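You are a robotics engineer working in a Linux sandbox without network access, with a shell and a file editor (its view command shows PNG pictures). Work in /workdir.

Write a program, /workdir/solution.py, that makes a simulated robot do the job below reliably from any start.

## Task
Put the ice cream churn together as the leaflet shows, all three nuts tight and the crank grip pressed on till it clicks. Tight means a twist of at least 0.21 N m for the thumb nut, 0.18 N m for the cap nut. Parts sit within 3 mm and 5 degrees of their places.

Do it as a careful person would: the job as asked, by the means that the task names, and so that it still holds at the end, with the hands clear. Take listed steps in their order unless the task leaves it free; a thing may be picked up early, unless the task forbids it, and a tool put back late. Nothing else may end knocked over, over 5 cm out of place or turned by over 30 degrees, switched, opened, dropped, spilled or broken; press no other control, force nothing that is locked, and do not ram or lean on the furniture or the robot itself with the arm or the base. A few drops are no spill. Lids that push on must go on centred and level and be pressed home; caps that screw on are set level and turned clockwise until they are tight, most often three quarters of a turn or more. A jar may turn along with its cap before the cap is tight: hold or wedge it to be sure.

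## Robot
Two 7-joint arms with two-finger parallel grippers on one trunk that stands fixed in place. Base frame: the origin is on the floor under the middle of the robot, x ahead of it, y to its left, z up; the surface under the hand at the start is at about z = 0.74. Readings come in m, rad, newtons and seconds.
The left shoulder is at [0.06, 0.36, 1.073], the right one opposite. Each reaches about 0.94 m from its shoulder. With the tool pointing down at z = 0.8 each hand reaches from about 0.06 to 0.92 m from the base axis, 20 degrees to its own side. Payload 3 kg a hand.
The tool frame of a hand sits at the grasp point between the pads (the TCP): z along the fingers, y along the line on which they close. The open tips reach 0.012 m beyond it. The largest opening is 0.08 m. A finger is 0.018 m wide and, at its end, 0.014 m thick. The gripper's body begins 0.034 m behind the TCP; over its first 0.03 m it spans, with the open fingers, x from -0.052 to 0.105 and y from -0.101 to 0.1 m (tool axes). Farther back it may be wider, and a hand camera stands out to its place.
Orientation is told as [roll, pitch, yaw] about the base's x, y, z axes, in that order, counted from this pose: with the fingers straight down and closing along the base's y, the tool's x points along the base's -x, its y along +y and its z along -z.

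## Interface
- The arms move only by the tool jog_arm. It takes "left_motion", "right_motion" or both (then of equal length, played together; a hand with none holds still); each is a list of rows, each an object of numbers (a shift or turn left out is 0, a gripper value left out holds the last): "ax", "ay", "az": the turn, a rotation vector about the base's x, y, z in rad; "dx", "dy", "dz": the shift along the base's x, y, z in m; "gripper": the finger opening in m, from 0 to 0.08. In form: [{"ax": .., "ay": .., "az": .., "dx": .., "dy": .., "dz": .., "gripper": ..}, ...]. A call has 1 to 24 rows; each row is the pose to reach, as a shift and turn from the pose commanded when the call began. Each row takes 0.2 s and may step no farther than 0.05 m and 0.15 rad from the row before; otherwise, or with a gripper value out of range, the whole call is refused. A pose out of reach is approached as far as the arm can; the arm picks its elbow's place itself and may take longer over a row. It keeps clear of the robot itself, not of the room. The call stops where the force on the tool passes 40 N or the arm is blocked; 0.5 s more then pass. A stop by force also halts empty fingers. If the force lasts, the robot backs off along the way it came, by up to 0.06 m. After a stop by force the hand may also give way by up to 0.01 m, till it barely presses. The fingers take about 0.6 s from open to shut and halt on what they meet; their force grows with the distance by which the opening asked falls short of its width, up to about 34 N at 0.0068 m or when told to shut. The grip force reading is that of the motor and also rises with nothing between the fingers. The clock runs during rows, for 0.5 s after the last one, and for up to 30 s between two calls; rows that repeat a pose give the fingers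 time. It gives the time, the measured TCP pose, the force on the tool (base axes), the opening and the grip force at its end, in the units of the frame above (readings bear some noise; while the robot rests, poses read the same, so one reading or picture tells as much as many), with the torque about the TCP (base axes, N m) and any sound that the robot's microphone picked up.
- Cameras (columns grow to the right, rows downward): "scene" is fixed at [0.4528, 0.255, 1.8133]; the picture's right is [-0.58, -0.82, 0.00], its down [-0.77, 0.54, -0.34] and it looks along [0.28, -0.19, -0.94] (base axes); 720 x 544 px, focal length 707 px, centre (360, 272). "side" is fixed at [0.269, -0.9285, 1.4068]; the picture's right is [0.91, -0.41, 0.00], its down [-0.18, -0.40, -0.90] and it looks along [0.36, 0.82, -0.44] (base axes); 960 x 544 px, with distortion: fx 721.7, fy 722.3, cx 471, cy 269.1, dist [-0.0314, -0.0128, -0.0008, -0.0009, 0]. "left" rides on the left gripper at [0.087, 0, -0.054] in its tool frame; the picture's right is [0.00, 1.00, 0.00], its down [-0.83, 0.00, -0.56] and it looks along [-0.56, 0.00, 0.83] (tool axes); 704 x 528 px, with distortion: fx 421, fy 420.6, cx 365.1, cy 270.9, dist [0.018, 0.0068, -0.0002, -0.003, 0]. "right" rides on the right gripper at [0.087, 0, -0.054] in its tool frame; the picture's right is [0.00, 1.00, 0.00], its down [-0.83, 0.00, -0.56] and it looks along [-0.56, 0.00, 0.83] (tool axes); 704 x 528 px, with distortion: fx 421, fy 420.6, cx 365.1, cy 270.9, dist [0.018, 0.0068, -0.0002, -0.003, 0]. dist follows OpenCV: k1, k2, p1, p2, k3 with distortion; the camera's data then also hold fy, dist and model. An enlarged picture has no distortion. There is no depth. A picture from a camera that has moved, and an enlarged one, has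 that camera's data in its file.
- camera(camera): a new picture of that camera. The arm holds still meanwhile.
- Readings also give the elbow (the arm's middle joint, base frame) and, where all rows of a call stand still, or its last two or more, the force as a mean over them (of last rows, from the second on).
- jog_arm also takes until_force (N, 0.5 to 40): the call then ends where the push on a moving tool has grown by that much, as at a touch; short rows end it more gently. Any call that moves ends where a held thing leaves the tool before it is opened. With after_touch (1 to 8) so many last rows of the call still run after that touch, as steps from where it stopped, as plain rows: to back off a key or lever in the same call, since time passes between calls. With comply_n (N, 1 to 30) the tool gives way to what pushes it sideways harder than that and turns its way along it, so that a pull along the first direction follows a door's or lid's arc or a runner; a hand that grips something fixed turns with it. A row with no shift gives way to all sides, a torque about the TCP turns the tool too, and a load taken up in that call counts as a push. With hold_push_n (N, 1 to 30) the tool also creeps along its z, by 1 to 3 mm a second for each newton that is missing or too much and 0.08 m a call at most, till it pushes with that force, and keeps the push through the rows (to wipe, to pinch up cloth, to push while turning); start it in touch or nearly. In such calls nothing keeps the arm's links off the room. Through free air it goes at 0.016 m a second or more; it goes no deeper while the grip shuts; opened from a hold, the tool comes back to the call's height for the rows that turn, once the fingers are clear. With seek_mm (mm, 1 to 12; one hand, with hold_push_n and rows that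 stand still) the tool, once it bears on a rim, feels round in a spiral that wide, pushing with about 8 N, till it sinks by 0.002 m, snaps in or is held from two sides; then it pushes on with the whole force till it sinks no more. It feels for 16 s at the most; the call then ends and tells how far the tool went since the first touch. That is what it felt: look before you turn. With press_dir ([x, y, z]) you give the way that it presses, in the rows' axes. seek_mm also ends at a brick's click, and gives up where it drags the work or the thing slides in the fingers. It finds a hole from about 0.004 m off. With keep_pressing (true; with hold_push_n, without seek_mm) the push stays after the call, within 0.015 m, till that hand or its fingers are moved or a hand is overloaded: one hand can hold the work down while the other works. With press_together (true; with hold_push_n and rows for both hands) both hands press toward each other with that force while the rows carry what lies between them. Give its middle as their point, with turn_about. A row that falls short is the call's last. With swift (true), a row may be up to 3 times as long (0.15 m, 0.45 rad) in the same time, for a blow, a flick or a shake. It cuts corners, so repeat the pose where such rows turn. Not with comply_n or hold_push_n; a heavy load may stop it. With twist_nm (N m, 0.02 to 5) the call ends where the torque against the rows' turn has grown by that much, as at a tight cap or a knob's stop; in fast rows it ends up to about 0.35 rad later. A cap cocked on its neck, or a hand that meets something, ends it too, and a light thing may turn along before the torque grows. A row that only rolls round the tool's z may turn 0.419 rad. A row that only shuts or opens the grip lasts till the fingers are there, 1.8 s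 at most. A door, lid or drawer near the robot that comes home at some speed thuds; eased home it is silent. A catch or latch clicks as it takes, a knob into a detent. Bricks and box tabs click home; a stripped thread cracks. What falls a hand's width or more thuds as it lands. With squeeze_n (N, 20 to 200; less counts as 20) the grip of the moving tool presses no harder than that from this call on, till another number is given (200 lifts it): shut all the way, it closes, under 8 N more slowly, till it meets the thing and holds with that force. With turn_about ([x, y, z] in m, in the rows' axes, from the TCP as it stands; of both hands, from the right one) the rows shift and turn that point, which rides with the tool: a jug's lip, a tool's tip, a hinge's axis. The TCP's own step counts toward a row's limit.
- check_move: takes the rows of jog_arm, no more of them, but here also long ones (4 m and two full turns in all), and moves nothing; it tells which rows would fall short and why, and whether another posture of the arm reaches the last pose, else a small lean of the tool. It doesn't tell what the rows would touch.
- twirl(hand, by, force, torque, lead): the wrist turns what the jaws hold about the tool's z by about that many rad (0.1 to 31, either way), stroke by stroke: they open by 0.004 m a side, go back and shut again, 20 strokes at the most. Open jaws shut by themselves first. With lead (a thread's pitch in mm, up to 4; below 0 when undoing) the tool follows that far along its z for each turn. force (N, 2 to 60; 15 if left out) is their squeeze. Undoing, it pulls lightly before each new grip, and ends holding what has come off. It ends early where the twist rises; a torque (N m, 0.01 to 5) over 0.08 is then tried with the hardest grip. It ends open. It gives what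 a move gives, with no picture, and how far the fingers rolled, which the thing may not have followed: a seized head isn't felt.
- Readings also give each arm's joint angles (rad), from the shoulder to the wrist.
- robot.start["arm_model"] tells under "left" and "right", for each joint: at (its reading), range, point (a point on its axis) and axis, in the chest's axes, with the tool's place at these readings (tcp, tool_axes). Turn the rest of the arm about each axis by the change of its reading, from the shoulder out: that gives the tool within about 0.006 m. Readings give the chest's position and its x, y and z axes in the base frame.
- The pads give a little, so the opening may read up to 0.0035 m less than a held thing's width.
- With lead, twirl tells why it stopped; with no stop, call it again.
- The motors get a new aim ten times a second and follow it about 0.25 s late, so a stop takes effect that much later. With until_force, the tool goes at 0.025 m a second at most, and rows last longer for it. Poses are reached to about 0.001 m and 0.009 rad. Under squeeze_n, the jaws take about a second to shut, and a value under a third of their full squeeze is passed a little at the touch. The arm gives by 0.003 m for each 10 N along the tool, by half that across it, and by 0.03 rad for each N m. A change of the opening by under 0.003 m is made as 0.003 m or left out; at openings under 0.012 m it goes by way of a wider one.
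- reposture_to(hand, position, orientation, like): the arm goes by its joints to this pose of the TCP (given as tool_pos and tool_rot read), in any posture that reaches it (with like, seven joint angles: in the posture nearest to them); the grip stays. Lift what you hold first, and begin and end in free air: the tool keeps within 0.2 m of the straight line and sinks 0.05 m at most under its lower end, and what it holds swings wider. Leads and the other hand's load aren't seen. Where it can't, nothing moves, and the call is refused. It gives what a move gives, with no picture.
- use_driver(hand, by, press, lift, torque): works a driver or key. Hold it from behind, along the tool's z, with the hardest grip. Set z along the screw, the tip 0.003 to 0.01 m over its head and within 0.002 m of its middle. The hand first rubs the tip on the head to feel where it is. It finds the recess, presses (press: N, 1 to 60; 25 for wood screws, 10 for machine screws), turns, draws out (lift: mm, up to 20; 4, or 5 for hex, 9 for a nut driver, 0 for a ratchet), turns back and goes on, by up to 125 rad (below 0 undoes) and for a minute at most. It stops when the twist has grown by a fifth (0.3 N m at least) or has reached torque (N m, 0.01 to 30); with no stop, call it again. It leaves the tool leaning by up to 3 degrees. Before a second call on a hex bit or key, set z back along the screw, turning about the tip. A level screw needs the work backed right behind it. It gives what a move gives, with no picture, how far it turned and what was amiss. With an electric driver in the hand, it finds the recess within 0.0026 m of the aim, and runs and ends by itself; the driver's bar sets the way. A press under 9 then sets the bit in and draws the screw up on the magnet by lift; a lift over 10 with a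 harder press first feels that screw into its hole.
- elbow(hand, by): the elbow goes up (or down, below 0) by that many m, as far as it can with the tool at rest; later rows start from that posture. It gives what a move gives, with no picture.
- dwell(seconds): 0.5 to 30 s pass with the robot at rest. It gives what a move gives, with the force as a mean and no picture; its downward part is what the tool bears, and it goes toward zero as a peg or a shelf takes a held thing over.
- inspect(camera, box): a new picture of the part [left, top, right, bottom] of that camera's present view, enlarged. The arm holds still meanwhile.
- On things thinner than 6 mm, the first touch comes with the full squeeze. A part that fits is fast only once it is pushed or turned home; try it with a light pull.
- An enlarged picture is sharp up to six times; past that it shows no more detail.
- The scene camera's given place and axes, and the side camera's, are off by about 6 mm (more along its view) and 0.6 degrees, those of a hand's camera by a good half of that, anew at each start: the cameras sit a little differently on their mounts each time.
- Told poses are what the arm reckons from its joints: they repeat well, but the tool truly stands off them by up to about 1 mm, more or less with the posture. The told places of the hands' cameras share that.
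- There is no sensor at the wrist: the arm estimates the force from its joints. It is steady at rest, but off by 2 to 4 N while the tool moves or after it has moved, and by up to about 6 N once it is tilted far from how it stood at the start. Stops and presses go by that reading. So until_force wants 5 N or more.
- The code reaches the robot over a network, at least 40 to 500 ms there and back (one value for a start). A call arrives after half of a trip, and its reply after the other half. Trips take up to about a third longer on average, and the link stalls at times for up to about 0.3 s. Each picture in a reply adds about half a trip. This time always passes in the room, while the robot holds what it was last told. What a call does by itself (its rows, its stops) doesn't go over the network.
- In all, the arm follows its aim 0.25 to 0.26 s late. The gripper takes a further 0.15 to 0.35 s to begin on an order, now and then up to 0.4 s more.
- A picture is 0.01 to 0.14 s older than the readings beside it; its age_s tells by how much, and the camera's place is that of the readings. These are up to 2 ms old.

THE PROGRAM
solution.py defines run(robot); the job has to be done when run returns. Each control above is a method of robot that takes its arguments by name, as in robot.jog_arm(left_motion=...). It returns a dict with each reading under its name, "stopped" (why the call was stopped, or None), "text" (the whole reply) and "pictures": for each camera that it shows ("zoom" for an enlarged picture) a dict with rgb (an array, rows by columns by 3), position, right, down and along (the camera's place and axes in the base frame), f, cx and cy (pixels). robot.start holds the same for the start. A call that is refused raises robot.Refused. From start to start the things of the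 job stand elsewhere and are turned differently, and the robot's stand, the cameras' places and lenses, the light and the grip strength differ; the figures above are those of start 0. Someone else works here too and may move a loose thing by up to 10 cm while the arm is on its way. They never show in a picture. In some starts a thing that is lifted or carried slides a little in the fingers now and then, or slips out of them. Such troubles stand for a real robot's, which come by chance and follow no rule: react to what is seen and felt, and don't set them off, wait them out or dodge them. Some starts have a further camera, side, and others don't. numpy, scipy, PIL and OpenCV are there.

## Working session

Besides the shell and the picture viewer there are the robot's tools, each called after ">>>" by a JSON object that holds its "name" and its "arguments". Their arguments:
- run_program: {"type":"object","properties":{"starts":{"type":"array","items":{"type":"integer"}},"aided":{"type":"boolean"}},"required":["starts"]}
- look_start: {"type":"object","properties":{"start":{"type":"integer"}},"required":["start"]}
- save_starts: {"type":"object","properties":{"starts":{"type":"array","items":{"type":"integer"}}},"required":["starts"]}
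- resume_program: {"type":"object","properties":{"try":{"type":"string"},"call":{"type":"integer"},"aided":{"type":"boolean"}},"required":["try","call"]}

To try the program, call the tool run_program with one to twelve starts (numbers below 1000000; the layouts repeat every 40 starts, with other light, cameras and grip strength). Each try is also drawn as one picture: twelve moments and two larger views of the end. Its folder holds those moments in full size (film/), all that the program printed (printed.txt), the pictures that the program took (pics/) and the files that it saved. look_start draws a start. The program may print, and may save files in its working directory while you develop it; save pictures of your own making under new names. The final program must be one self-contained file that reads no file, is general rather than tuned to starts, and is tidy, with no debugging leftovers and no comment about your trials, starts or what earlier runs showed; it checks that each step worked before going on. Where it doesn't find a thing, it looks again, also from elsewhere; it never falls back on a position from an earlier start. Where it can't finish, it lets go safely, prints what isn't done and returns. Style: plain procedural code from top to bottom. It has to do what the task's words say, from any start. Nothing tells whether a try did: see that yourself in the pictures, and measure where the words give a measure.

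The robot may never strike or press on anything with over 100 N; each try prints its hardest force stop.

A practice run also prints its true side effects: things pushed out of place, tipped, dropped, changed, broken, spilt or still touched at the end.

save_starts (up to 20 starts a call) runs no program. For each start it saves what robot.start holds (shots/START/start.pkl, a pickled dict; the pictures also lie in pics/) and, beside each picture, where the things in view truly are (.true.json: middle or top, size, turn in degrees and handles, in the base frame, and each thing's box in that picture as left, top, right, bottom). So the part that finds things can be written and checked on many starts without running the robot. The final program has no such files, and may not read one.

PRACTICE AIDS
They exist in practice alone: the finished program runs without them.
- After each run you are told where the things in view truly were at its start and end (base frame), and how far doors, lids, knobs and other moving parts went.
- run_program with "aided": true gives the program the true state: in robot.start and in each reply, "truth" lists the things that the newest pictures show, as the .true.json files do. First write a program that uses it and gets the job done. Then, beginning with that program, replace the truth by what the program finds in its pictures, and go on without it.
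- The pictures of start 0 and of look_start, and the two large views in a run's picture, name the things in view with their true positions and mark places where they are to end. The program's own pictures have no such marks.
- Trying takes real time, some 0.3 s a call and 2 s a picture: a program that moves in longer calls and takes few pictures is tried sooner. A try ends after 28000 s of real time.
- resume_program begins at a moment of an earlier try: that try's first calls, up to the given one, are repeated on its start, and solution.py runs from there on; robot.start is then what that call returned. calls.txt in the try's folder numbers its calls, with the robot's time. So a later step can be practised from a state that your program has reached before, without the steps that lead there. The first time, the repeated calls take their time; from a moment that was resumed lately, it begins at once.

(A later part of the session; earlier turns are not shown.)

```bash
cd /workdir; cat src/60*.py src/70*.py
```

```text
# ---------------------------------------------------------------- choosing grasps

# Where the pads take a part, in mm: the x of an upright axis, their distance from it, their height, the step
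# in degrees by which the hand may turn round that axis, and the part's width there. Last comes how far the
# hand may lean if it is to put the part on the churn; below 0, the hold serves only to move it on the table.
NUT_HOLDS = [(0, 0, 16, 60, 26, 0), (0, 0, 16, 15, 28, -1)]
HOLDS = {
    "tub": [(0, radius, 88, 15, 11, -1) for radius in (-80.5, 80.5)],
    "canister": [(0, radius, 80, 15, 5, 0.3) for radius in (-43.65, 43.65)],
    "dasher": [(0, 0, 122.5, 15, 14, 0.45)],
    "lid": [(0, 0, 30, 15, 31, 0.3)],
    "bridge": [(x, 0, 14, 180, 32, 0.45) for x in range(-60, 61, 10)],
    "first nut": NUT_HOLDS,
    "second nut": NUT_HOLDS,
    "crank": [(0, 0, 14, 360, 27, 0), (54.7, 0, 27, 15, 8, -1)],
    "cap nut": [(0, 0, 18, 60, 26, 0), (0, 0, 18, 15, 28, -1)],
    "grip": [(0, 0, 30, 15, 25, 0)],
}
# Where they take a toppled part: the x and z of the spot, the width there and the axis along which they close.
NUT_SIDE_HOLDS = [(0, 8, 28, "x"), (0, 7.5, 15, "z")]
SIDE_HOLDS = {
    "canister": [(x, 88, 5, "x") for x in (-43.65, 43.65)],
    "dasher": [(0, 118, 14, "x"), (0, 98, 14, "x"), (0, 7, 10, "x"), (-22, 50.5, 61, "z"), (22, 50.5, 61, "z")],
    "first nut": NUT_SIDE_HOLDS,
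    "second nut": NUT_SIDE_HOLDS,
    "crank": [(54.7, 25, 8, "x"), (25, 5.75, 11.5, "z")],
    "cap nut": [(0, 9, 28, "x"), (0, 10.5, 21, "z")],
    "grip": [(0, 28, 25, "x"), (0, 23, 46, "z")],
}
HOVER = 0.055
TABLE_EDGE = 0.56
FORK_HEADING = 0.35
ORDER = ["canister", "dasher", "lid", "bridge", "first nut", "second nut", "crank", "cap nut", "grip"]


def opening_for(width):
    return min(width + 0.016, 0.08)


def upright_grasps(name, final):
    """The ways to hold a standing part: a cost, the tool's pose in the part's frame and the width."""
    found = []
    for x, radius, z, step, width, most_lean in HOLDS[name]:
        for pitch, yaw in itertools.product(np.arange(-6, 7) * 0.15, np.radians(np.arange(0, 360, step))):
            if not final or abs(pitch) < most_lean + 0.01:
                height = max(z, 2 + 12 * np.cos(pitch) + 9 * np.sin(abs(pitch)))
                pose = upright(x / 1000, 0, 0, yaw) @ hand_pose(0, radius / 1000, height / 1000, 0, pitch)
                if clearance(pose, hand_boxes(0)[4:], SHAPES[name]["cloud"]) > 0.003:
                    found.append((2 * abs(pitch) + 0.02 * abs(x) + 0.5 * (most_lean < 0), pose, width / 1000))
    return found


def side_grasps(name):
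    """The ways to hold a toppled part. A lying canister is wider than the jaws, but they can straddle its top."""
    found = []
    on_pads = [(0, 2), (0, 6), (0, 9), (-6, 8), (6, 8)]
    for (x, z, width, axis), roll, yaw, (across, along) in itertools.product(
            SIDE_HOLDS[name], np.arange(-39, 40) * 0.08, (-np.pi / 2, np.pi / 2), on_pads):
        spot = frame((x / 1000, 0, z / 1000), (0, np.pi / 2 * (axis == "z"), 0))
        pose = spot @ frame(turn=(roll, 0, 0)) @ hand_pose(0, 0, 0, yaw) @ frame((-across / 1000, 0, -along / 1000))
        if clearance(pose, hand_boxes(opening_for(width / 1000)), SHAPES[name]["cloud"]) > 0.003:
            found.append((0.05 * (along + abs(across)) + 0.5 * (axis == "z"), pose, width / 1000))
    if name == "canister":
        for roll, yaw in itertools.product((-np.pi / 2, np.pi / 2), repeat=2):
            found.append((2.0, frame((0, 0, 0.046), (roll, 0, 0)) @ hand_pose(0, 0, 0.0325, yaw), 0.078))
    return found


def grasps(name, final):
    """The grasps for a part as it rests now; if final, those that serve to put it on the churn."""
    if not toppled(things[name]):
        return upright_grasps(name, final)
    return [choice for choice in side_grasps(name) if not final or name == "dasher" and choice[1][2, 3] > 0.11]


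def twins(name):
    """The part's pose, and those that a nut upside down cannot be told from."""
    return [things[name] @ upright(0, 0, 0, turn) for turn in np.arange(6 if things[name][2, 2] < -0.9 else 1) * np.pi / 3]


def clears_table(pose):
    boxes = hand_boxes(0.03)
    return headroom(pose, boxes[:4]) > 0.0015 and headroom(pose, boxes[4:]) > 0.005


def effort(hand, pose, boxes, cloud, limit=REACH):
    """What it costs to come down to this pose: in room, reach, lean and turn of the wrist. Infinite if it can't be done."""
    lean = np.arccos(np.clip(-pose[2, 2], -1, 1))
    if lean > 1.15 or not clears_table(pose):
        return np.inf
    reach = max(stretch(hand, place) for place in (pose, shifted(pose, dz=HOVER), backed(pose, HOVER)))
    turn = abs(wrist_turn(hand, pose))
    if reach > limit or turn > 2.55:
        return np.inf
    ways_off = [shifted(pose, dz=0.03)] + [backed(pose, distance) for distance in (0.03, HOVER) if lean > 0.1]
    room = min(clearance(place, boxes, cloud) for place in [pose] + ways_off)
    if room < 0.005:
        return np.inf
    failures = sum(norm(pose - failed) < 0.3 for failed in state["failed poses"])
    return 100 * max(0.02 - room, 0) + 30 * max(reach - 0.68, 0) + 3 * max(lean - 0.9, 0) + 0.1 * turn + 1.5 * failures


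def ways_to_take(hand, name, pose, choices, cloud):
    """Those grasps that suit the part at this pose, the easiest first."""
    ways = [(cost + effort(hand, pose @ grasp, hand_boxes(opening_for(width)), cloud), grasp, width)
            for cost, grasp, width in choices]
    return sorted((way for way in ways if way[0] < np.inf), key=lambda way: way[0])


def best_place(hand, name, grasp, width, places, final):
    """Of the places for a part, the easiest with this grasp, and its cost."""
    boxes = hand_boxes(opening_for(width))[4 if final else 0:]
    cloud, limit = (obstacles(name, "dasher"), UTMOST_REACH) if final else (obstacles(name), REACH)
    costs = [effort(hand, place @ grasp, boxes, cloud, limit) + 0.05 * norm(turn_of(inv(place) @ things[name]))
             for place in places]
    return min(costs), places[int(np.argmin(costs))]


def plan(hand, name, places, final):
    """The best way to take a part from where it rests to one of the places: cost, tool pose, grasp, width and place."""
    plans, choices, cloud = [], grasps(name, final), obstacles(name)
    if len(places) == 1:
        choices = [choice for choice in choices if clears_table(places[0] @ choice[1])]
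    for pose in twins(name):
        for cost, grasp, width in ways_to_take(hand, name, pose, choices, cloud):
            more, place = best_place(hand, name, grasp, width, places, final)
            if name == "tub":
                pull = (place - pose)[:2, 3]
                more += 2 - 2 * (place[:2, :3] @ grasp[:3, 3]) @ pull / norm(grasp[:2, 3]) / norm(pull)
            here = norm(turn_of(inv(tool(hand)) @ pose @ grasp)) < 0.12
            if more < np.inf:
                plans.append((cost + more - 0.5 * here, pose @ grasp, grasp, width, place))
                if len(plans) % 40 == 0:
                    break
    return min(plans, key=lambda entry: entry[0], default=None)


def plan_move(name, drawback, roll=None):
    """The cost, hand and free place on the table for moving a part, and for turning it to this roll if one is given."""
    cloud, start = obstacles(name), things[name]
    rest = resting(name, nearest_roll(name, start) if roll is None else roll)
    ground, rim = cKDTree(cloud[:, :2]), footprint(name, rest, 40)
    choices = [choice for choice in grasps(name, False) if clears_table(rest @ choice[1])]
    ways = []
    for hand in SIGN:
        found = [way for pose in twins(name) for way in ways_to_take(hand, name, pose, choices, cloud)]
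        ways += [(hand, way) for way in sorted(found, key=lambda way: way[0])[:6]]
    turns = np.radians(np.arange(0, 360, 15 if name == "bridge" else 40))
    nearest = TABLE_EDGE + 0.04 * toppled(start)
    spots = [upright(x, y, 0, yaw_of(start) + turn) for x, y, turn
             in itertools.product(np.arange(0.58, 0.77, 0.02), np.arange(-0.32, 0.55, 0.02), turns)]
    best = (np.inf, None, None)
    for cost, spot in sorted(((5 * norm(spot[:2, 3] - start[:2, 3]), spot) for spot in spots), key=lambda entry: entry[0]):
        if not ways or cost + min(way[0] for _, way in ways) > best[0] - 0.4:
            break
        points = apply(spot, rim)[:, :2]
        if points[:, 0].min() < nearest or ground.query(points, distance_upper_bound=0.016)[0].min() < 0.015:
            continue
        more, hand = min((plain + effort(hand, spot @ rest @ grasp, hand_boxes(opening_for(width)), cloud), hand)
                         for hand, (plain, grasp, width) in ways)
        if cost + more < best[0]:
            best = min(best, (cost + more + drawback(spot @ rest), hand, spot @ rest), key=lambda entry: entry[0])
    note("plan move", name, *best)  #D
    return best


def plan_handover(name, seats):
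    """How to move or turn a part so that the left hand can take it to the churn; failing that, how to make room round it."""
    cloud, roll = obstacles(name), roll_of(things[name])
    if not toppled(things[name]):
        wanted = [choice for choice in grasps(name, True) if choice[1][2, 2] < -0.999]
    elif name == "dasher":
        wanted = [choice for choice in grasps(name, True) if best_place("left", name, *choice[1:], seats, True)[0] < np.inf]
    else:
        goal = np.pi / 2 if abs(roll) > 2.4 else 0.0
        rolls = [goal + short * (1 if goal else np.sign(roll)) for short in (0, 0.1, 0.2, 0.3) if short < 0.25 or name != "grip"]
        for next_roll in rolls:
            _, hand, spot = plan_move(name, lambda spot: 0, next_roll)
            if hand:
                return hand, name, spot
        wanted = [choice for choice in side_grasps(name) if clears_table(resting(name, rolls[-1]) @ choice[1])]
    _, hand, spot = plan_move(name, lambda spot: min((way[0] for way in ways_to_take("left", name, spot, wanted, cloud)),
                                                     default=np.inf))
    if hand:
        return hand, name, spot
    body = cKDTree(apply(things[name], SHAPES[name]["cloud"]))
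    loose = [other for other in ORDER if other in things and other != name and other not in state["seated"]]
    gaps = {other: body.query(things[other][:3, 3])[0] for other in loose}
    for other in sorted((other for other in loose if gaps[other] < 0.13), key=gaps.get):
        _, hand, spot = plan_move(other, lambda spot: 0 if body.query(spot[:3, 3])[0] > 0.15 and spot[1, 3] < -0.1 else np.inf)
        if hand:
            return hand, other, spot
    raise RuntimeError("neither hand can get at the " + name)


def fork_pose(tub, distance):
    """The right hand, level and with its camera down, at this distance from the churn's axis."""
    return upright(*tub[:2, 3], TABLE + 0.15, FORK_HEADING) @ hand_pose(-distance, 0, 0, 0, -np.pi / 2 - 0.03)


def stretch_for(tub):
    """How far an arm has to stretch at most for the work on a tub that stands here."""
    studs = [stretch("left", hand_pose(*apply(tub, (x, 0, 0.17)))) for x in (-STUD_X, STUD_X)]
    return max(*studs, stretch("right", fork_pose(tub, 0.06)))


def plan_tub(home):
    """A place for the tub, close to its home, where its studs are in reach and the other parts have room."""
    room, tub, needs = cKDTree(obstacles("tub", *state["seated"])), things["tub"], []
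    for name in [name for name in ORDER if name in things and name not in state["seated"]]:
        cloud = obstacles("tub", *ORDER[:ORDER.index(name) + 1])
        ways = [(hand, way) for hand in SIGN for way in ways_to_take(hand, name, things[name], grasps(name, False), cloud)]
        if ways and norm(things[name][:2, 3] - tub[:2, 3]) < 0.3:
            needs.append((name, sorted(ways, key=lambda way: way[1][0])))
    best_cost, best = np.inf, tub
    shifts = itertools.product(np.arange(-14, 11) * 0.01, np.arange(-10, 13) * 0.01)
    for shift in sorted(shifts, key=norm):
        cost, place = 25 * norm(shift) + 0.8 * any(shift), shifted(tub, *shift)
        if cost >= best_cost:
            break
        cost += 3 * (any(shift) and norm(place[:2, 3] - home[:2, 3]) > 0.043)
        cloud = apply(place, SHAPES["tub"]["cloud"])
        if stretch_for(place) > 0.703 - 0.006 * any(shift) or place[0, 3] < 0.68:
            continue
        if any(shift) and min(room.query(cloud - share * np.r_[shift, 0], distance_upper_bound=0.02)[0].min()
                              for share in (0, 0.4)) < 0.015:
            continue
        for name, ways in needs:
            least = np.inf
            for hand, (plain, grasp, width) in ways:
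                if plain >= least:
                    break
                gap = clearance(things[name] @ grasp, hand_boxes(opening_for(width)), cloud)
                if gap > 0.01:
                    least = min(least, plain + 100 * max(0.022 - gap, 0))
            cost += min(max(least - ways[0][1][0] - 1, 0), 10)
        if cost < best_cost:
            best_cost, best = cost, place
    note("plan tub", "tub", best_cost, best, shift=best[:3, 3] - tub[:3, 3])  #D
    return best


# ---------------------------------------------------------------- taking and putting down

def lower(hand, target, step=0.004, force=9):
    """Feels its way down toward the target; gives how far above it the tool came to rest."""
    while True:
        height = tool(hand)[2, 3]
        stopped = move(hand, target, step, until_force=force)["stopped"]
        if not stopped or tool(hand)[2, 3] > height - 0.001:
            return tool(hand)[2, 3] - target[2, 3]


def rise(hand, height=HOVER):
    move(hand, within_reach(hand, shifted(tool(hand), dz=height)), 0.012)


def pick(hand, name, places, final):
    """Looks closely at a part and closes the fingers on it; tells whether it is there and a grasp suits one of the places."""
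    seen = False
    for _ in range(6):
        choice = plan(hand, name, places, final) if name in things else None
        if choice is None:
            return False
        _, target, grasp, width, _ = choice
        away = inv(tool(hand)) @ backed(target, HOVER)
        if seen and norm(away[:3, 3]) < 0.008 and norm(turn_of(away)) < 0.2:
            break
        park(OTHER[hand])
        calibrate(hand)
        state["aim"] = target
        travel(hand, backed(target, HOVER), opening_for(width))
        seen = look_closely(hand, name)
    else:
        raise RuntimeError("the %s could not be made out from close by" % name)
    move(hand, backed(target, HOVER))
    state["width"] = 0.0
    if lower(hand, target) < 0.003:
        settle(hand, target)
        state["width"] = grip(hand, 0)
    note("pick", name, state["width"], things[name], hand=hand, cost=choice[0], lean=norm(yaw_and_lean(target)[1]), x=grasp[0, 3])  #D
    if not max(width - 0.005, 0.002) < state["width"] < width + 0.004:
        grip(hand, opening_for(width))
        move(hand, backed(target, HOVER), 0.012)
        raise RuntimeError("the fingers did not get hold of the " + name)
    state.update(aim=None, spot=target @ inv(grasp))
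    state["held"][hand] = name, inv(grasp)
    return True


def release(hand):
    name, in_hand = state["held"].pop(hand)
    things[name] = tool(hand) @ in_hand
    grip(hand, opening_for(state["width"]))


def carry(hand, pose):
    """Takes what the hand holds through free air to this pose."""
    travel(hand, pose @ inv(state["held"][hand][1]))


def put_down(hand, place):
    """Sets the held part on the table, where it drops onto its nearest side if it is let go at a tilt."""
    name, in_hand = state["held"][hand]
    carry(hand, shifted(place, dz=0.02 + 0.03 * (name in ("canister", "dasher"))))
    measure_held(hand)
    target = place @ inv(state["held"][hand][1])
    if not clears_table(shifted(target, dz=0.003)):
        target = place @ inv(in_hand)
    move(hand, shifted(target, dz=0.01), 0.012, until_force=9)
    lower(hand, shifted(target, dz=-0.005), 0.0015, 6)
    release(hand)
    rest = upright(0, 0, 0, yaw_of(things[name])) @ resting(name, nearest_roll(name, place))
    things[name] = shifted(rest, *(middle_of(name, things[name]) - middle_of(name, rest))[:2])
    move(hand, backed(tool(hand), HOVER), 0.012)


def place_tub():
    """Draws the tub a little way over the table where the arms need that."""
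    home = things["tub"]
    for _ in range(4):
        measure_churn()
        place = plan_tub(home)
        if norm(place - things["tub"]) < 0.008:
            return
        if not pick("left", "tub", [place], False):
            raise RuntimeError("the left hand cannot get at the tub")
        lower("left", place @ inv(state["held"]["left"][1]), 0.003, 25)
        pose = tool("left") @ state["held"].pop("left")[1]
        update("tub", upright(*pose[:2, 3], TABLE, yaw_of(pose)))
        grip("left", opening_for(state["width"]))
        rise("left", 0.08)
    raise RuntimeError("the tub could not be brought within reach")


def on_seat(name, seat):
    off = inv(things["tub"] @ seat) @ things[name]
    return norm(off[:2, 3]) < 0.004 and abs(off[2, 3]) < (0.005 if name in ORDER[:2] else 0.009) and off[2, 2] > 0.97


def fetch(name, seats):
    """Gets a part into the left hand, by way of other places on the table if need be; not if it is on its seat already."""
    if "left" in state["held"]:
        return True
    if not survey([name], VIEWPOINTS[:2]):
        search_churn(name, seats[0])
    elif name != "canister" or state["setbacks"]:
        measure_churn()
    if name in things and on_seat(name, seats[0]):
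        return False
    if stretch_for(things["tub"]) > 0.709 or things["tub"][0, 3] < 0.66:
        place_tub()
    places = [things["tub"] @ seat for seat in seats]
    for _ in range(10):
        if not survey([name]):
            raise RuntimeError("the %s is nowhere to be seen" % name)
        if pick("left", name, places, True):
            rise("left")
            return True
        if name in things:
            hand, part, spot = plan_handover(name, places)
            if pick(hand, part, [spot], False):
                rise(hand)
                put_down(hand, spot)
    raise RuntimeError("the %s could not be brought within reach" % name)


def hold_over(name, seats, height):
    """Holds a part this high over the easiest of its seats, which are given in the tub's frame; gives that place."""
    places = [things["tub"] @ seat for seat in seats]
    place = best_place("left", name, inv(state["held"]["left"][1]), state["width"], places, True)[1]
    carry("left", shifted(place, dz=height))
    if not measure_held("left"):
        raise RuntimeError("the %s does not sit in the fingers as it was taken" % name)
    if not churn_in_place("left"):
        raise RuntimeError("the churn is not where it stood")
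    return place


def around(radius, count):
    return [upright(radius * np.cos(angle), radius * np.sin(angle), 0) for angle in np.arange(count) * 2 * np.pi / count]


PROBES = [np.eye(4)] + around(0.0012, 6) + around(0.0024, 10)


def slide_on(goal, entry, probes=PROBES):
    """Lowers the held part to the goal, above which the fit begins at the height entry.

    Where it comes to bear too high, it is lifted and tried again a little off.
    """
    name, in_hand = state["held"]["left"]
    target = goal @ inv(in_hand)
    move("left", shifted(target, dz=max(tool("left")[2, 3] - target[2, 3], entry + 0.004)))
    short = entry + 0.004 + lower("left", shifted(target, dz=entry + 0.004), 0.002)
    for probe in probes:
        target = goal @ probe @ inv(in_hand)
        settle("left", shifted(target, dz=short))
        short = lower("left", shifted(target, dz=-0.006), 0.0012, 7) - 0.006
        note("slide", name, tool("left") @ in_hand, short=short, force=np.array(reading("left", "wrist_force")) / 1000)  #D
        check_hold("left")
        if short < min(0.003, entry / 2):
            return
        rise("left", 0.004)
        short += 0.004
        if short > entry + 0.016:
            break
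    rise("left", 0.02)
    raise RuntimeError("the %s does not go to its place" % name)


def press(force):
    """Presses down with this force and eases off; gives the lowest height of the tool."""
    jog("left", [{"dz": 0.0}] * 12, hold_push_n=force)
    note("press", force, tool("left")[:3, 3], np.array(reading("left", "wrist_force")) / 1000)  #D
    return tool("left")[2, 3]


def touch_top(name, height, opening):
    """Brings the fingertips, this far apart, down on the top of a part; gives the tool's height if it were home."""
    over = hand_pose(*things[name][:2, 3], things[name][2, 3] + height + 0.012, yaw_and_lean(tool("left"))[0])
    rise("left", max(over[2, 3] + 0.015 - tool("left")[2, 3], 0.001))
    move("left", shifted(over, dz=tool("left")[2, 3] - over[2, 3]))
    grip("left", opening)
    move("left", shifted(over, dz=0.015), 0.012)
    settle("left", shifted(over, dz=0.015))
    lower("left", shifted(over, dz=-0.005), 0.0015)
    return over[2, 3]
```

```bash
cd /workdir; cat src/80*.py src/90*.py; cat dev/rec.py
```

```text
# ---------------------------------------------------------------- the steps of the leaflet

ANY_TURN = np.radians(np.arange(0, 360, 15))
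EITHER_WAY = (0, np.pi)
FORK_START = (0.56, -0.1, 1.03)
CRANK_AT_FORK = FORK_HEADING + np.pi + 0.03


def seats_at(x, height, turns):
    return [upright(x, 0, height, turn) for turn in turns]


def on_axis(height):
    """Where the dasher's shaft passes this height above the table."""
    return apply(things["dasher"], (0, 0, TABLE + height - things["dasher"][2, 3]))


def centred(pose, point):
    return shifted(pose, *(point[:2] - pose[:2, 3]))


def assume_home(name, point, height):
    things[name] = upright(*point[:2], TABLE + height, yaw_of(things[name]))


def confirm(name, height=HOVER):
    """Looks whether a part that has been let go sits where it is taken to be, and counts it to the churn if so."""
    rise("left", height)
    pose, score = locate(name, things[name], look_at("left", name), 0.004, 0.55 if "nut" in name else 0.1)
    note("confirm", name, score, pose, off=pose[:3, 3] - things[name][:3, 3])  #D
    if score < 0.3 or norm(pose[:3, 3] - things[name][:3, 3]) > 0.0035:
        raise RuntimeError("the %s does not sit in its place" % name)
    things[name] = pose
    state["seated"].append(name)


def find_parts():
    if not survey(list(LOOKS)):
        raise RuntimeError("not to be seen: " + ", ".join(name for name in LOOKS if name not in things))
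    state["back"] = max([state["back"]] + [footprint(name, things[name], 16)[:, 0].max() + 0.02 for name in LOOKS])


def seat_canister():
    seats = seats_at(0, 0.014, ANY_TURN)
    if fetch("canister", seats):
        slide_on(hold_over("canister", seats, 0.105), 0.014)
        release("left")
    assume_home("canister", things["tub"][:3, 3], 0.014)
    confirm("canister")


def seat_dasher():
    seats = seats_at(0, 0.018, EITHER_WAY)
    if fetch("dasher", seats):
        slide_on(centred(hold_over("dasher", seats, 0.115), things["canister"][:3, 3]), 0.012, PROBES[:7])
        release("left")
        rise("left")
        assume_home("dasher", things["canister"][:3, 3], 0.018)
    if not measure_shaft("left", 0.09):
        raise RuntimeError("the dasher does not stand in the canister")
    state["seated"].append("dasher")


def seat_lid():
    seats = seats_at(0, 0.1075, ANY_TURN)
    if fetch("lid", seats):
        place = centred(hold_over("lid", seats, 0.08), things["canister"][:3, 3])
        measure_shaft("left", 0.03)
        slide_on(centred(shifted(place, dz=0.028), on_axis(0.16)), 0.0145)
        target = place @ inv(state["held"]["left"][1])
        settle("left", shifted(target, dz=0.012))
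        lower("left", shifted(target, dz=-0.004), 0.0012, 12)
        release("left")
    for name, height in (("lid", 0.1075), ("dasher", 0.018)):
        assume_home(name, things["canister"][:3, 3], height)
    home = touch_top("lid", 0.025, 0.02)
    lowest = min(press(force) for force in (15, 22, 29))
    rise("left", 0.012)
    grip("left", 0.05)
    if lowest > home + 0.0015:
        raise RuntimeError("the lid does not go home")
    confirm("lid")


def seat_bridge():
    seats = seats_at(0, 0.136, EITHER_WAY)
    if fetch("bridge", seats):
        turns = [upright(0, 0, 0, turn) for turn in (0.012, -0.012)]
        slide_on(hold_over("bridge", seats, 0.052), 0.026, PROBES[:7] + turns)
        release("left")
    assume_home("bridge", things["tub"][:3, 3], 0.136)
    confirm("bridge")


def twist():
    """Turns the nut between the jaws on in small steps; gives the twist that it bore, read as it is let go."""
    turns = np.arange(-5, 6) * np.pi / 3
    turn = turns[abs(wrist_turn("left", tool("left")) + turns - 1.0).argmin()]
    move("left", tool("left") @ frame(turn=(0, 0, -turn - 0.08)))
    jog("left", [{"az": -0.04}, {"az": -0.08}, {"az": -0.08}])
    free, opening = reading("left", "wrist_torque")[2], reading("left", "opening")
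    jog("left", [{"gripper": 0.0}], squeeze_n=200)
    for _ in range(30):
        jog("left", [{"az": -0.04}] * 2)
        if reading("left", "wrist_torque")[2] - free > 0.33:
            break
    borne = reading("left", "wrist_torque")[2]
    grip("left", opening)
    note("twist", free, borne, reading("left", "wrist_torque")[2], steps=_ + 1)  #D
    return min(borne - free, borne - reading("left", "wrist_torque")[2] + 0.03)


def screw_down(name, height):
    """Runs a nut that is set on its thread down to this height, and tightens it."""
    if "left" not in state["held"]:
        target = hand_pose(*apply(things[name], (0, 0, 0.017)), wrap(yaw_of(things[name]), np.pi / 3))
        travel("left", shifted(target, dz=0.04), 0.044)
        lower("left", target)
    state["held"].pop("left", None)
    lowest = TABLE + height + 0.015
    for _ in range(9):
        if tool("left")[2, 3] < lowest:
            rise("left", lowest - tool("left")[2, 3])
        reply = send("twirl", hand="left", by=25, force=15, torque=0.3, lead=1)
        note("twirl", name, tool("left")[:3, 3], reply["stopped"])  #D
        if reply["stopped"] and twist() > 0.27:
            things[name] = upright(*tool("left")[:2, 3], TABLE + height, yaw_and_lean(tool("left"))[0])
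            return
    raise RuntimeError("the %s does not come tight" % name)


def seat_thumb_nut(name, x):
    seats = seats_at(x, 0.148, ANY_TURN)
    if fetch(name, seats):
        place = hold_over(name, seats, 0.034)
        stud = things["tub"] @ upright(x, 0, 0)
        picture = seen_past(look("left", apply(stud, STUD["cloud"])), "tub")
        pose, score = fit(STUD, stud, picture, (0.003, 0.003, 0, 0, 0, 0), 0.0005)
        note("stud", name, score, pose[:3, 3], off=pose[:3, 3] - stud[:3, 3])  #D
        slide_on(centred(shifted(place, dz=0.006), (pose if score > 0.4 else stud)[:3, 3]), 0.008)
    screw_down(name, 0.148)
    confirm(name)


def swing(centre, angle):
    """Takes the left hand round the upright axis through this point."""
    angles = np.linspace(0, angle, int(abs(angle) / 0.04) + 2)[1:]
    follow("left", [turned_about(centre, part) @ tool("left") for part in angles])


def measure_crank():
    """Measures which way the crank points; it may droop until the cap nut is tight."""
    spread = (0.001, 0.001, 0.001, 0.03, 0.1, 0.1)
    picture = seen_past(look_at("left", "crank"), "crank", "dasher")
    pose, score = fit(SHAPES["crank"], things["crank"], picture, (0.001, 0.001, 0, 0, 0.2, 0.25), spread=spread)
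    if score < 0.5:
        picture = seen_past(look("left"), "crank", "dasher", "grip")
        guesses = [upright(*on_axis(0.1495), turn) for turn in np.radians(np.arange(0, 360, 24))]
        fits = [fit(SHAPES["crank"], guess, picture, (0.002, 0.002, 0, 0, 0.2, 0.25), spread=spread) for guess in guesses]
        pose, score = best_fit(fits + [(pose, score + 0.05)])
    note("crank", "crank", score, pose)  #D
    if score < 0.4:
        raise RuntimeError("the crank is not to be seen on the shaft")
    things["crank"] = pose


def turn_crank(yaw, tolerance):
    """Turns the crank by its pin, or by the grip on that, until it points this way."""
    height = 0.0475 if "grip" in state["seated"] else 0.03
    for _ in range(6):
        travel("left", hand_pose(*apply(things["crank"], (PIN_X, 0, 0.1)), FORK_HEADING), 0.044)
        measure_crank()
        angle = wrap(yaw - yaw_of(things["crank"]))
        note("turn", np.degrees(angle))  #D
        if abs(angle) < tolerance:
            return
        angle = np.clip(angle, -1.2, 1.2)
        target = hand_pose(*apply(things["crank"], (PIN_X, 0, height)), wrap(yaw_of(things["crank"]) + angle / 2, np.pi) - angle / 2)
        travel("left", shifted(target, dz=0.04))
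        if lower("left", target) > 0.003:
            raise RuntimeError("the fingers met something on their way to the crank")
        grip("left", 0)
        swing(things["crank"][:3, 3], angle)
        grip("left", 0.044)
        rise("left")
        things["crank"] = upright(*things["crank"][:3, 3], yaw_of(things["crank"]) + angle)
        if "grip" in state["seated"]:
            things["grip"] = things["crank"] @ upright(PIN_X, 0, 0.0105)
    raise RuntimeError("the crank does not stay as it is turned")


def seat_crank():
    seats = seats_at(0, 0.1495, [-np.pi / 2])
    if fetch("crank", seats):
        place = hold_over("crank", seats, 0.042)
        measure_shaft("left", 0.025)
        place = centred(place, on_axis(0.16)) @ upright(0, 0, 0, wrap(yaw_of(things["dasher"]) - yaw_of(place), np.pi / 2))
        slide_on(place, 0.0095, [upright(0, 0, 0, turn) for turn in (0, 0.12, -0.12, 0.24, -0.24)] + PROBES[1:7])
        crank = tool("left") @ state["held"]["left"][1]
        rise("left", 0.001)
        swing(crank[:3, 3], wrap(CRANK_AT_FORK - yaw_of(crank)))
        release("left")
        rise("left")
    measure_crank()
    if not on_seat("crank", seats[0]) or things["crank"][2, 3] > TABLE + 0.154:
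        raise RuntimeError("the crank does not sit on the square of the shaft")
    state["seated"].append("crank")


def straight(hand, target, step=0.04, **options):
    """Moves the tool along a line, turning it the shortest way."""
    start = tool(hand)
    shift, turn = target[:3, 3] - start[:3, 3], turn_of(target @ inv(start))
    count = int(max(norm(shift) / step, norm(turn) / 0.12)) + 1
    shares = (np.arange(count) + 1) / count
    return follow(hand, [shifted(frame(start[:3, 3], turn * share) @ frame(turn=turn_of(start)), *shift * share)
                         for share in shares], **options)


def fork_crank():
    """Sets the fingers of the right hand on either side of the crank, so that it cannot turn along with the nut."""
    park("right")
    travel("right", hand_pose(0.54, -0.26, 1.03), 0.048)
    send("reposture_to", hand="right", position=FORK_START, orientation=[0, -np.pi / 2 - 0.03, FORK_HEADING],
         like=[1.45, 1.15, -0.9, 1.55, -2.3, 0.65, -2.9])
    state["forked"] = True
    churn = centred(things["tub"], on_axis(0.16))
    straight("right", fork_pose(churn, 0.15))
    straight("right", fork_pose(churn, 0.11), 0.02)
    for _ in range(3):
        straight("right", fork_pose(churn, 0.06), 0.003, until_force=8)
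    if norm(tool("right")[:3, 3] - fork_pose(churn, 0.06)[:3, 3]) > 0.004:
        raise RuntimeError("the right hand cannot get at the crank")
    grip("right", 0.034)


def unfork():
    if state["forked"]:
        grip("right", 0.048)
        if tool("right")[2, 3] < 0.95:
            straight("right", backed(tool("right"), 0.09), 0.015)
        straight("right", shifted(tool("right"), *(FORK_START - tool("right")[:3, 3])))
        send("reposture_to", hand="right", position=[0.54, -0.3, 1.03], orientation=[0, 0, 0], like=[0.1, 0, 0, 2.2, 0, 0.9, 0.1])
        state["forked"] = False


def seat_cap_nut():
    seats = seats_at(0, 0.161, ANY_TURN)
    if "left" not in state["held"]:
        turn_crank(CRANK_AT_FORK, 0.14)
    if fetch("cap nut", seats):
        place = hold_over("cap nut", seats, 0.03)
        measure_shaft("left", 0.025)
        slide_on(centred(shifted(place, dz=0.006), on_axis(0.17)), 0.004)
    fork_crank()
    screw_down("cap nut", 0.161)
    unfork()
    things["crank"] = upright(*things["cap nut"][:2, 3], TABLE + 0.1495, CRANK_AT_FORK - 0.15)
    confirm("cap nut")


def press_grip():
    if "left" not in state["held"]:
        turn_crank(yaw_of(things["tub"]) - np.pi / 2, 0.6)
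    pin = inv(things["tub"]) @ things["crank"] @ upright(PIN_X, 0, 0)
    seats = [upright(*pin[:2, 3], 0.16, turn) for turn in ANY_TURN]
    if fetch("grip", seats):
        place = hold_over("grip", seats, 0.046)
        measure_crank()
        state["heard"] = ""
        slide_on(centred(shifted(place, dz=0.002), apply(things["crank"], (PIN_X, 0, 0.03))), 0.0245)
        release("left")
    assume_home("grip", things["grip"][:3, 3], 0.16)
    touch_top("grip", 0.046, 0)
    for force in (14, 21, 28, 34):
        if "snap" not in state["heard"]:
            press(force)
    state["clicked"] = "snap" in state["heard"]
    rise("left", 0.012)
    grip("left", 0.044)


def seat_grip():
    if not state["clicked"]:
        press_grip()
    if not state["clicked"]:
        raise RuntimeError("the grip does not click home")
    rise("left", 0.03)
    measure_crank()
    things["grip"] = things["crank"] @ upright(PIN_X, 0, 0.0105)
    confirm("grip", 0.001)


def square_crank():
    """Sets the crank square to the bridge, toward the robot."""
    measure_churn()
    turn_crank(yaw_of(things["tub"]) - np.pi / 2, 0.025)


STEPS = [
    ("find the parts", None, find_parts),
    ("place the tub", None, place_tub),
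    ("seat the canister", "canister", seat_canister),
    ("seat the dasher", "dasher", seat_dasher),
    ("press on the lid", "lid", seat_lid),
    ("lay on the bridge", "bridge", seat_bridge),
    ("tighten the first thumb nut", "first nut", lambda: seat_thumb_nut("first nut", STUD_X)),
    ("tighten the second thumb nut", "second nut", lambda: seat_thumb_nut("second nut", -STUD_X)),
    ("put on the crank", "crank", seat_crank),
    ("tighten the cap nut", "cap nut", seat_cap_nut),
    ("press on the grip", "grip", seat_grip),
    ("set the crank square", None, square_crank),
]
MOST_SETBACKS = 6


def recover(name):
    """Frees the hands after a setback. The part in work stays in the left hand for one more try, or is searched anew."""
    unfork()
    state["failed poses"] += [state["aim"]] if state["aim"] is not None else []
    state.update({"aim": None, "empty spots": []})
    for hand in SIGN:
        check_hold(hand)
        unlock_elbow(hand)
        if hand not in state["held"]:
            if tool(hand)[2, 3] < 0.99:
                grip(hand, max(reading(hand, "opening"), 0.044))
                rise(hand)
        elif hand == "right" or state["held"][hand][0] != name or state["setbacks"] % 2 == 0:
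            put_down(hand, state["spot"])
    if name and "left" not in state["held"]:
        things.pop(name, None)


def run(robot):
    state.update({"robot": robot, "readings": robot.start, "mount": {hand: MOUNT for hand in SIGN}, "back": 0.9,
                  "held": {}, "seated": [], "forked": False, "clicked": False, "heard": "",
                  "setbacks": 0, "aim": None, "failed poses": [], "empty spots": []})
    steps = list(STEPS)
    while steps and state["setbacks"] < MOST_SETBACKS:
        title, name, step = steps[0]
        note("== " + title)  #D
        try:
            if state["setbacks"]:
                recover(name)
            step()
            steps.pop(0)
            state.update({"setbacks": 0, "failed poses": [], "empty spots": []})
        except Exception as setback:
            print("Setback while trying to %s: %s" % (title, setback))
            on_setback(setback)  #D
            state["setbacks"] += 1
    for _ in range(2):
        try:
            if steps:
                recover(None)
            park("left")
            park("right")
            break
        except Exception as setback:
            print("Setback while clearing the hands: %s" % setback)
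    print("Not done: " + "; ".join(title for title, _, _ in steps) if steps else "The churn is put together.")

# ---- dev recorder
import pickle as _pk, traceback as _tb
LOG=[]
_send=send
def send(control, **a):
    r=_send(control, **a)
    if r.get('pictures') and control in ('inspect','camera'):
        h=a['camera']; rd=state['readings']
        LOG.append(dict(tag=state.get('tag'),hand=h,truth=r.get('truth'),opening=rd.get(h+'_opening'),mount=state.get('mount',{}).get(h),
                        things={k:v.copy() for k,v in things.items()},held=dict(state.get('held',{})),time=rd['time'],call=state.get('calls',0)+1))
    state['calls']=state.get('calls',0)+1
    if r.get('stopped') and 'as much as was asked' not in r['stopped']: print('  [stop]',state['calls'],r['stopped'])
    for l in r['text'].split('\n'):
        if 'out of reach' in l or 'heard' in l: print('  [text]',state['calls'],l[:160])
    return r
NAMES={'churn tub':'tub','churn canister':'canister','dasher':'dasher','canister lid':'lid','churn bridge':'bridge','churn crank':'crank','thumb nut':'thumb nut','cap nut':'cap nut','crank grip':'grip','dasher stand':'stand'}
def true_pose(t):
    T=upright(t['centre'][0],t['centre'][1],t['foot_top_z'][0],np.radians(t['yaw']))
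    if NAMES[t['name']] in ('thumb nut','cap nut'): return T@upright(0,0,0,np.radians(30))
    return T@frame((-.026,0,0)) if NAMES[t['name']]=='crank' else T
def true_things(truth):
    out={}
    for t in truth:
        n=NAMES.get(t['name'])
        if n=='thumb nut': n='second nut' if 'first nut' in out else 'first nut'
        if n: out[n]=true_pose(t)
    return out
def _f(v):
    if isinstance(v,np.ndarray) and v.shape==(4,4): return '[%.1f %.1f %.1f y%.1f t%.1f]'%(*v[:3,3]*1000,np.degrees(yaw_of(v)),np.degrees(np.arccos(min(1,abs(v[2,2])))))
    if isinstance(v,np.ndarray): return '('+' '.join('%.1f'%(x*1000) for x in v)+')'
    if isinstance(v,(float,np.floating)): return '%.4f'%v if abs(v)<.1 else '%.2f'%v
    return str(v)
def note(*a,**k):
    tr=''
    T=[v for v in a if isinstance(v,np.ndarray) and v.shape==(4,4)]
    if T and LOG and LOG[-1]['truth']:
        key={'first nut':'thumb nut','second nut':'thumb nut'}.get(a[1],a[1])
        c=[true_pose(t) for t in LOG[-1]['truth'] if NAMES.get(t['name'])==key]
        if c:
            c=min(c,key=lambda P:norm(P[:3,3]-T[0][:3,3])); per=np.radians(LOOKS[a[1]][2]) if a[1] in LOOKS else 0
            tr=' ERR'+_f(T[0][:3,3]-c[:3,3])+(' %.1f'%np.degrees(wrap(yaw_of(T[0])-yaw_of(c),per)) if per else '')
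    if LOG: LOG[-1].setdefault('notes',[]).append((a,k))
    print('%d t%.0f'%(state.get('calls',0),state['readings']['time']),*map(_f,a),*['%s=%s'%(n,_f(v)) for n,v in k.items()],tr,flush=True)
def dump():
    _pk.dump(LOG,open("log.pkl","wb")); print(" "*1200); print("END",len(state["seated"]),"seated"); print(" "*1200)
def on_setback(e):
    if not isinstance(e,RuntimeError): _tb.print_exc(file=__import__('sys').stdout)
    if 'slipped' in str(e):
        print('  EVENT',str(e),'left',_f(tool('left')),'right',_f(tool('right')),'tub',_f(things['tub']))
        state['show truth']=str(e).split(' slipped')[0][4:]
_send2=send
def send(control, **a):
    r=_send2(control, **a)
    n=state.get('show truth')
    if n and r.get('truth') and control=='inspect':
        key={'first nut':'thumb nut','second nut':'thumb nut'}.get(n,n)
        for t in r['truth']:
            if NAMES.get(t['name'])==key: print('  EVENT truth',n,t['centre'],'yaw',t['yaw'],'tilt',t['tilt'],t['foot_top_z']); state['show truth']=None
    return r
_run=run
def run(robot):
    try: _run(robot)
    finally: dump()
```

```bash
cd /workdir; grep -h "stop\]" runs/027_start*/printed.txt | sed 's/^ *\[stop\] [0-9]* //' | sed 's/[0-9.]\+/N/g' | sort | uniq -c | sort -rn | head -30; grep -n "pick\|Setback\|EVENT\|stop\]" runs/027_start51/printed.txt | head -60
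```

```text
     33 the twist at the wrist rose to the torque asked for
     14 stopped in row N (left hand): the held thing left the tool; the commanded pose is now the measured one
      5 stopped in row N (left hand): the force on the tool passed its limit at N N (the readings are from after the stop); the commanded pose is now the measured one
19:17 t36 pick tub 0.0105 [794.3 131.2 740.0 y-86.4 t0.0] hand=left cost=0.17 lean=0.0000 x=-0.0208  ERR(-0.7 -1.8 0.0) -0.4
26:30 t63 pick canister 0.0036 [616.9 289.2 740.0 y-0.0 t0.0] hand=left cost=-0.32 lean=0.0000 x=0.0000  ERR(-0.1 -0.8 -0.0)
39:56 t111 pick dasher 0.0135 [813.8 341.8 744.0 y129.4 t0.0] hand=left cost=-0.16 lean=0.0000 x=0.0000  ERR(0.8 -0.2 -0.0) 0.4
50:81 t159 pick lid 0.0306 [794.2 484.1 740.0 y0.0 t0.0] hand=left cost=-0.38 lean=0.0000 x=0.0000  ERR(0.2 0.1 -0.0)
54:  [stop] 93 stopped in row 15 (left hand): the held thing left the tool; the commanded pose is now the measured one
56:  [stop] 96 stopped in row 1 (left hand): the force on the tool passed its limit at 61 N (the readings are from after the stop); the commanded pose is now the measured one
68:124 t231 pick bridge 0.0318 [731.7 -37.8 740.0 y-2.2 t0.0] hand=left cost=1.97 lean=0.0000 x=-0.0600  ERR(0.7 0.2 -0.0) -0.2
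81:151 t277 pick first nut 0.0276 [622.2 -113.3 740.0 y5.3 t0.0] hand=left cost=-0.15 lean=0.0000 x=0.0000  ERR(0.2 0.7 -0.0) 0.3
88:  [stop] 163 the twist at the wrist rose to the torque asked for
92:  [stop] 199 the twist at the wrist rose to the torque asked for
105:221 t708 pick second nut 0.0276 [641.8 -183.4 740.0 y-16.1 t0.0] hand=right cost=0.0420 lean=0.15 x=0.0000  ERR(0.8 -0.4 -0.0) -0.1
110:240 t740 pick second nut 0.0276 [620.2 -159.6 740.0 y24.1 t0.0] hand=left cost=-0.24 lean=0.0000 x=0.0000  ERR(0.2 0.4 -0.0) 0.1
111:  [stop] 242 stopped in row 5 (left hand): the held thing left the tool; the commanded pose is now the measured one
113:Setback while trying to tighten the second thumb nut: the second nut slipped out of the fingers
114:  EVENT the second nut slipped out of the fingers left [619.6 -159.9 946.1 y143.6 t0.3] right [470.5 -419.1 1029.8 y180.0 t0.3] tub [762.6 135.4 740.0 y-92.1 t0.0]
116:  EVENT truth second nut [0.758, 0.039, 0.895] yaw -116.0 tilt 0 [0.888, 0.903]
117:  EVENT truth second nut [0.622, -0.16, 0.747] yaw -57.0 tilt 0 [0.74, 0.755]
129:263 t787 pick second nut 0.0276 [622.1 -160.1 740.0 y33.7 t0.0] hand=left cost=-0.16 lean=0.0000 x=0.0000  ERR(0.1 -0.1 0.0) 0.7
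136:  [stop] 276 the twist at the wrist rose to the torque asked for
146:300 t1050 pick crank 0.0081 [829.8 -98.4 740.0 y-96.9 t0.0] hand=right cost=1.84 lean=0.15 x=0.0547  ERR(1.1 -0.3 -0.0) -0.9
150:317 t1085 pick crank 0.0270 [680.6 -59.3 740.0 y-175.3 t0.0] hand=left cost=-0.12 lean=0.0000 x=0.0000  ERR(0.7 -0.6 -0.0) -0.3
163:351 t1147 pick cap nut 0.0261 [735.1 -106.2 740.0 y-10.3 t0.0] hand=right cost=-0.35 lean=0.0000 x=0.0000  ERR(0.1 -0.2 -0.0) -0.3
166:368 t1178 pick cap nut 0.0261 [693.7 -61.6 740.0 y-10.0 t0.0] hand=left cost=-0.41 lean=0.0000 x=0.0000  ERR(-0.3 0.4 -0.0) -0.0
173:  [stop] 390 the twist at the wrist rose to the torque asked for
183:443 t1467 pick grip 0.0249 [692.3 -194.3 740.0 y-0.0 t0.0] hand=right cost=-0.28 lean=0.0000 x=0.0000  ERR(0.3 -0.3 -0.0)
186:459 t1498 pick grip 0.0249 [639.7 -139.5 740.0 y0.1 t0.0] hand=left cost=-0.17 lean=0.0000 x=0.0000  ERR(-0.3 0.5 -0.0)
195:Setback while trying to press on the grip: the grip does not sit in its place
```

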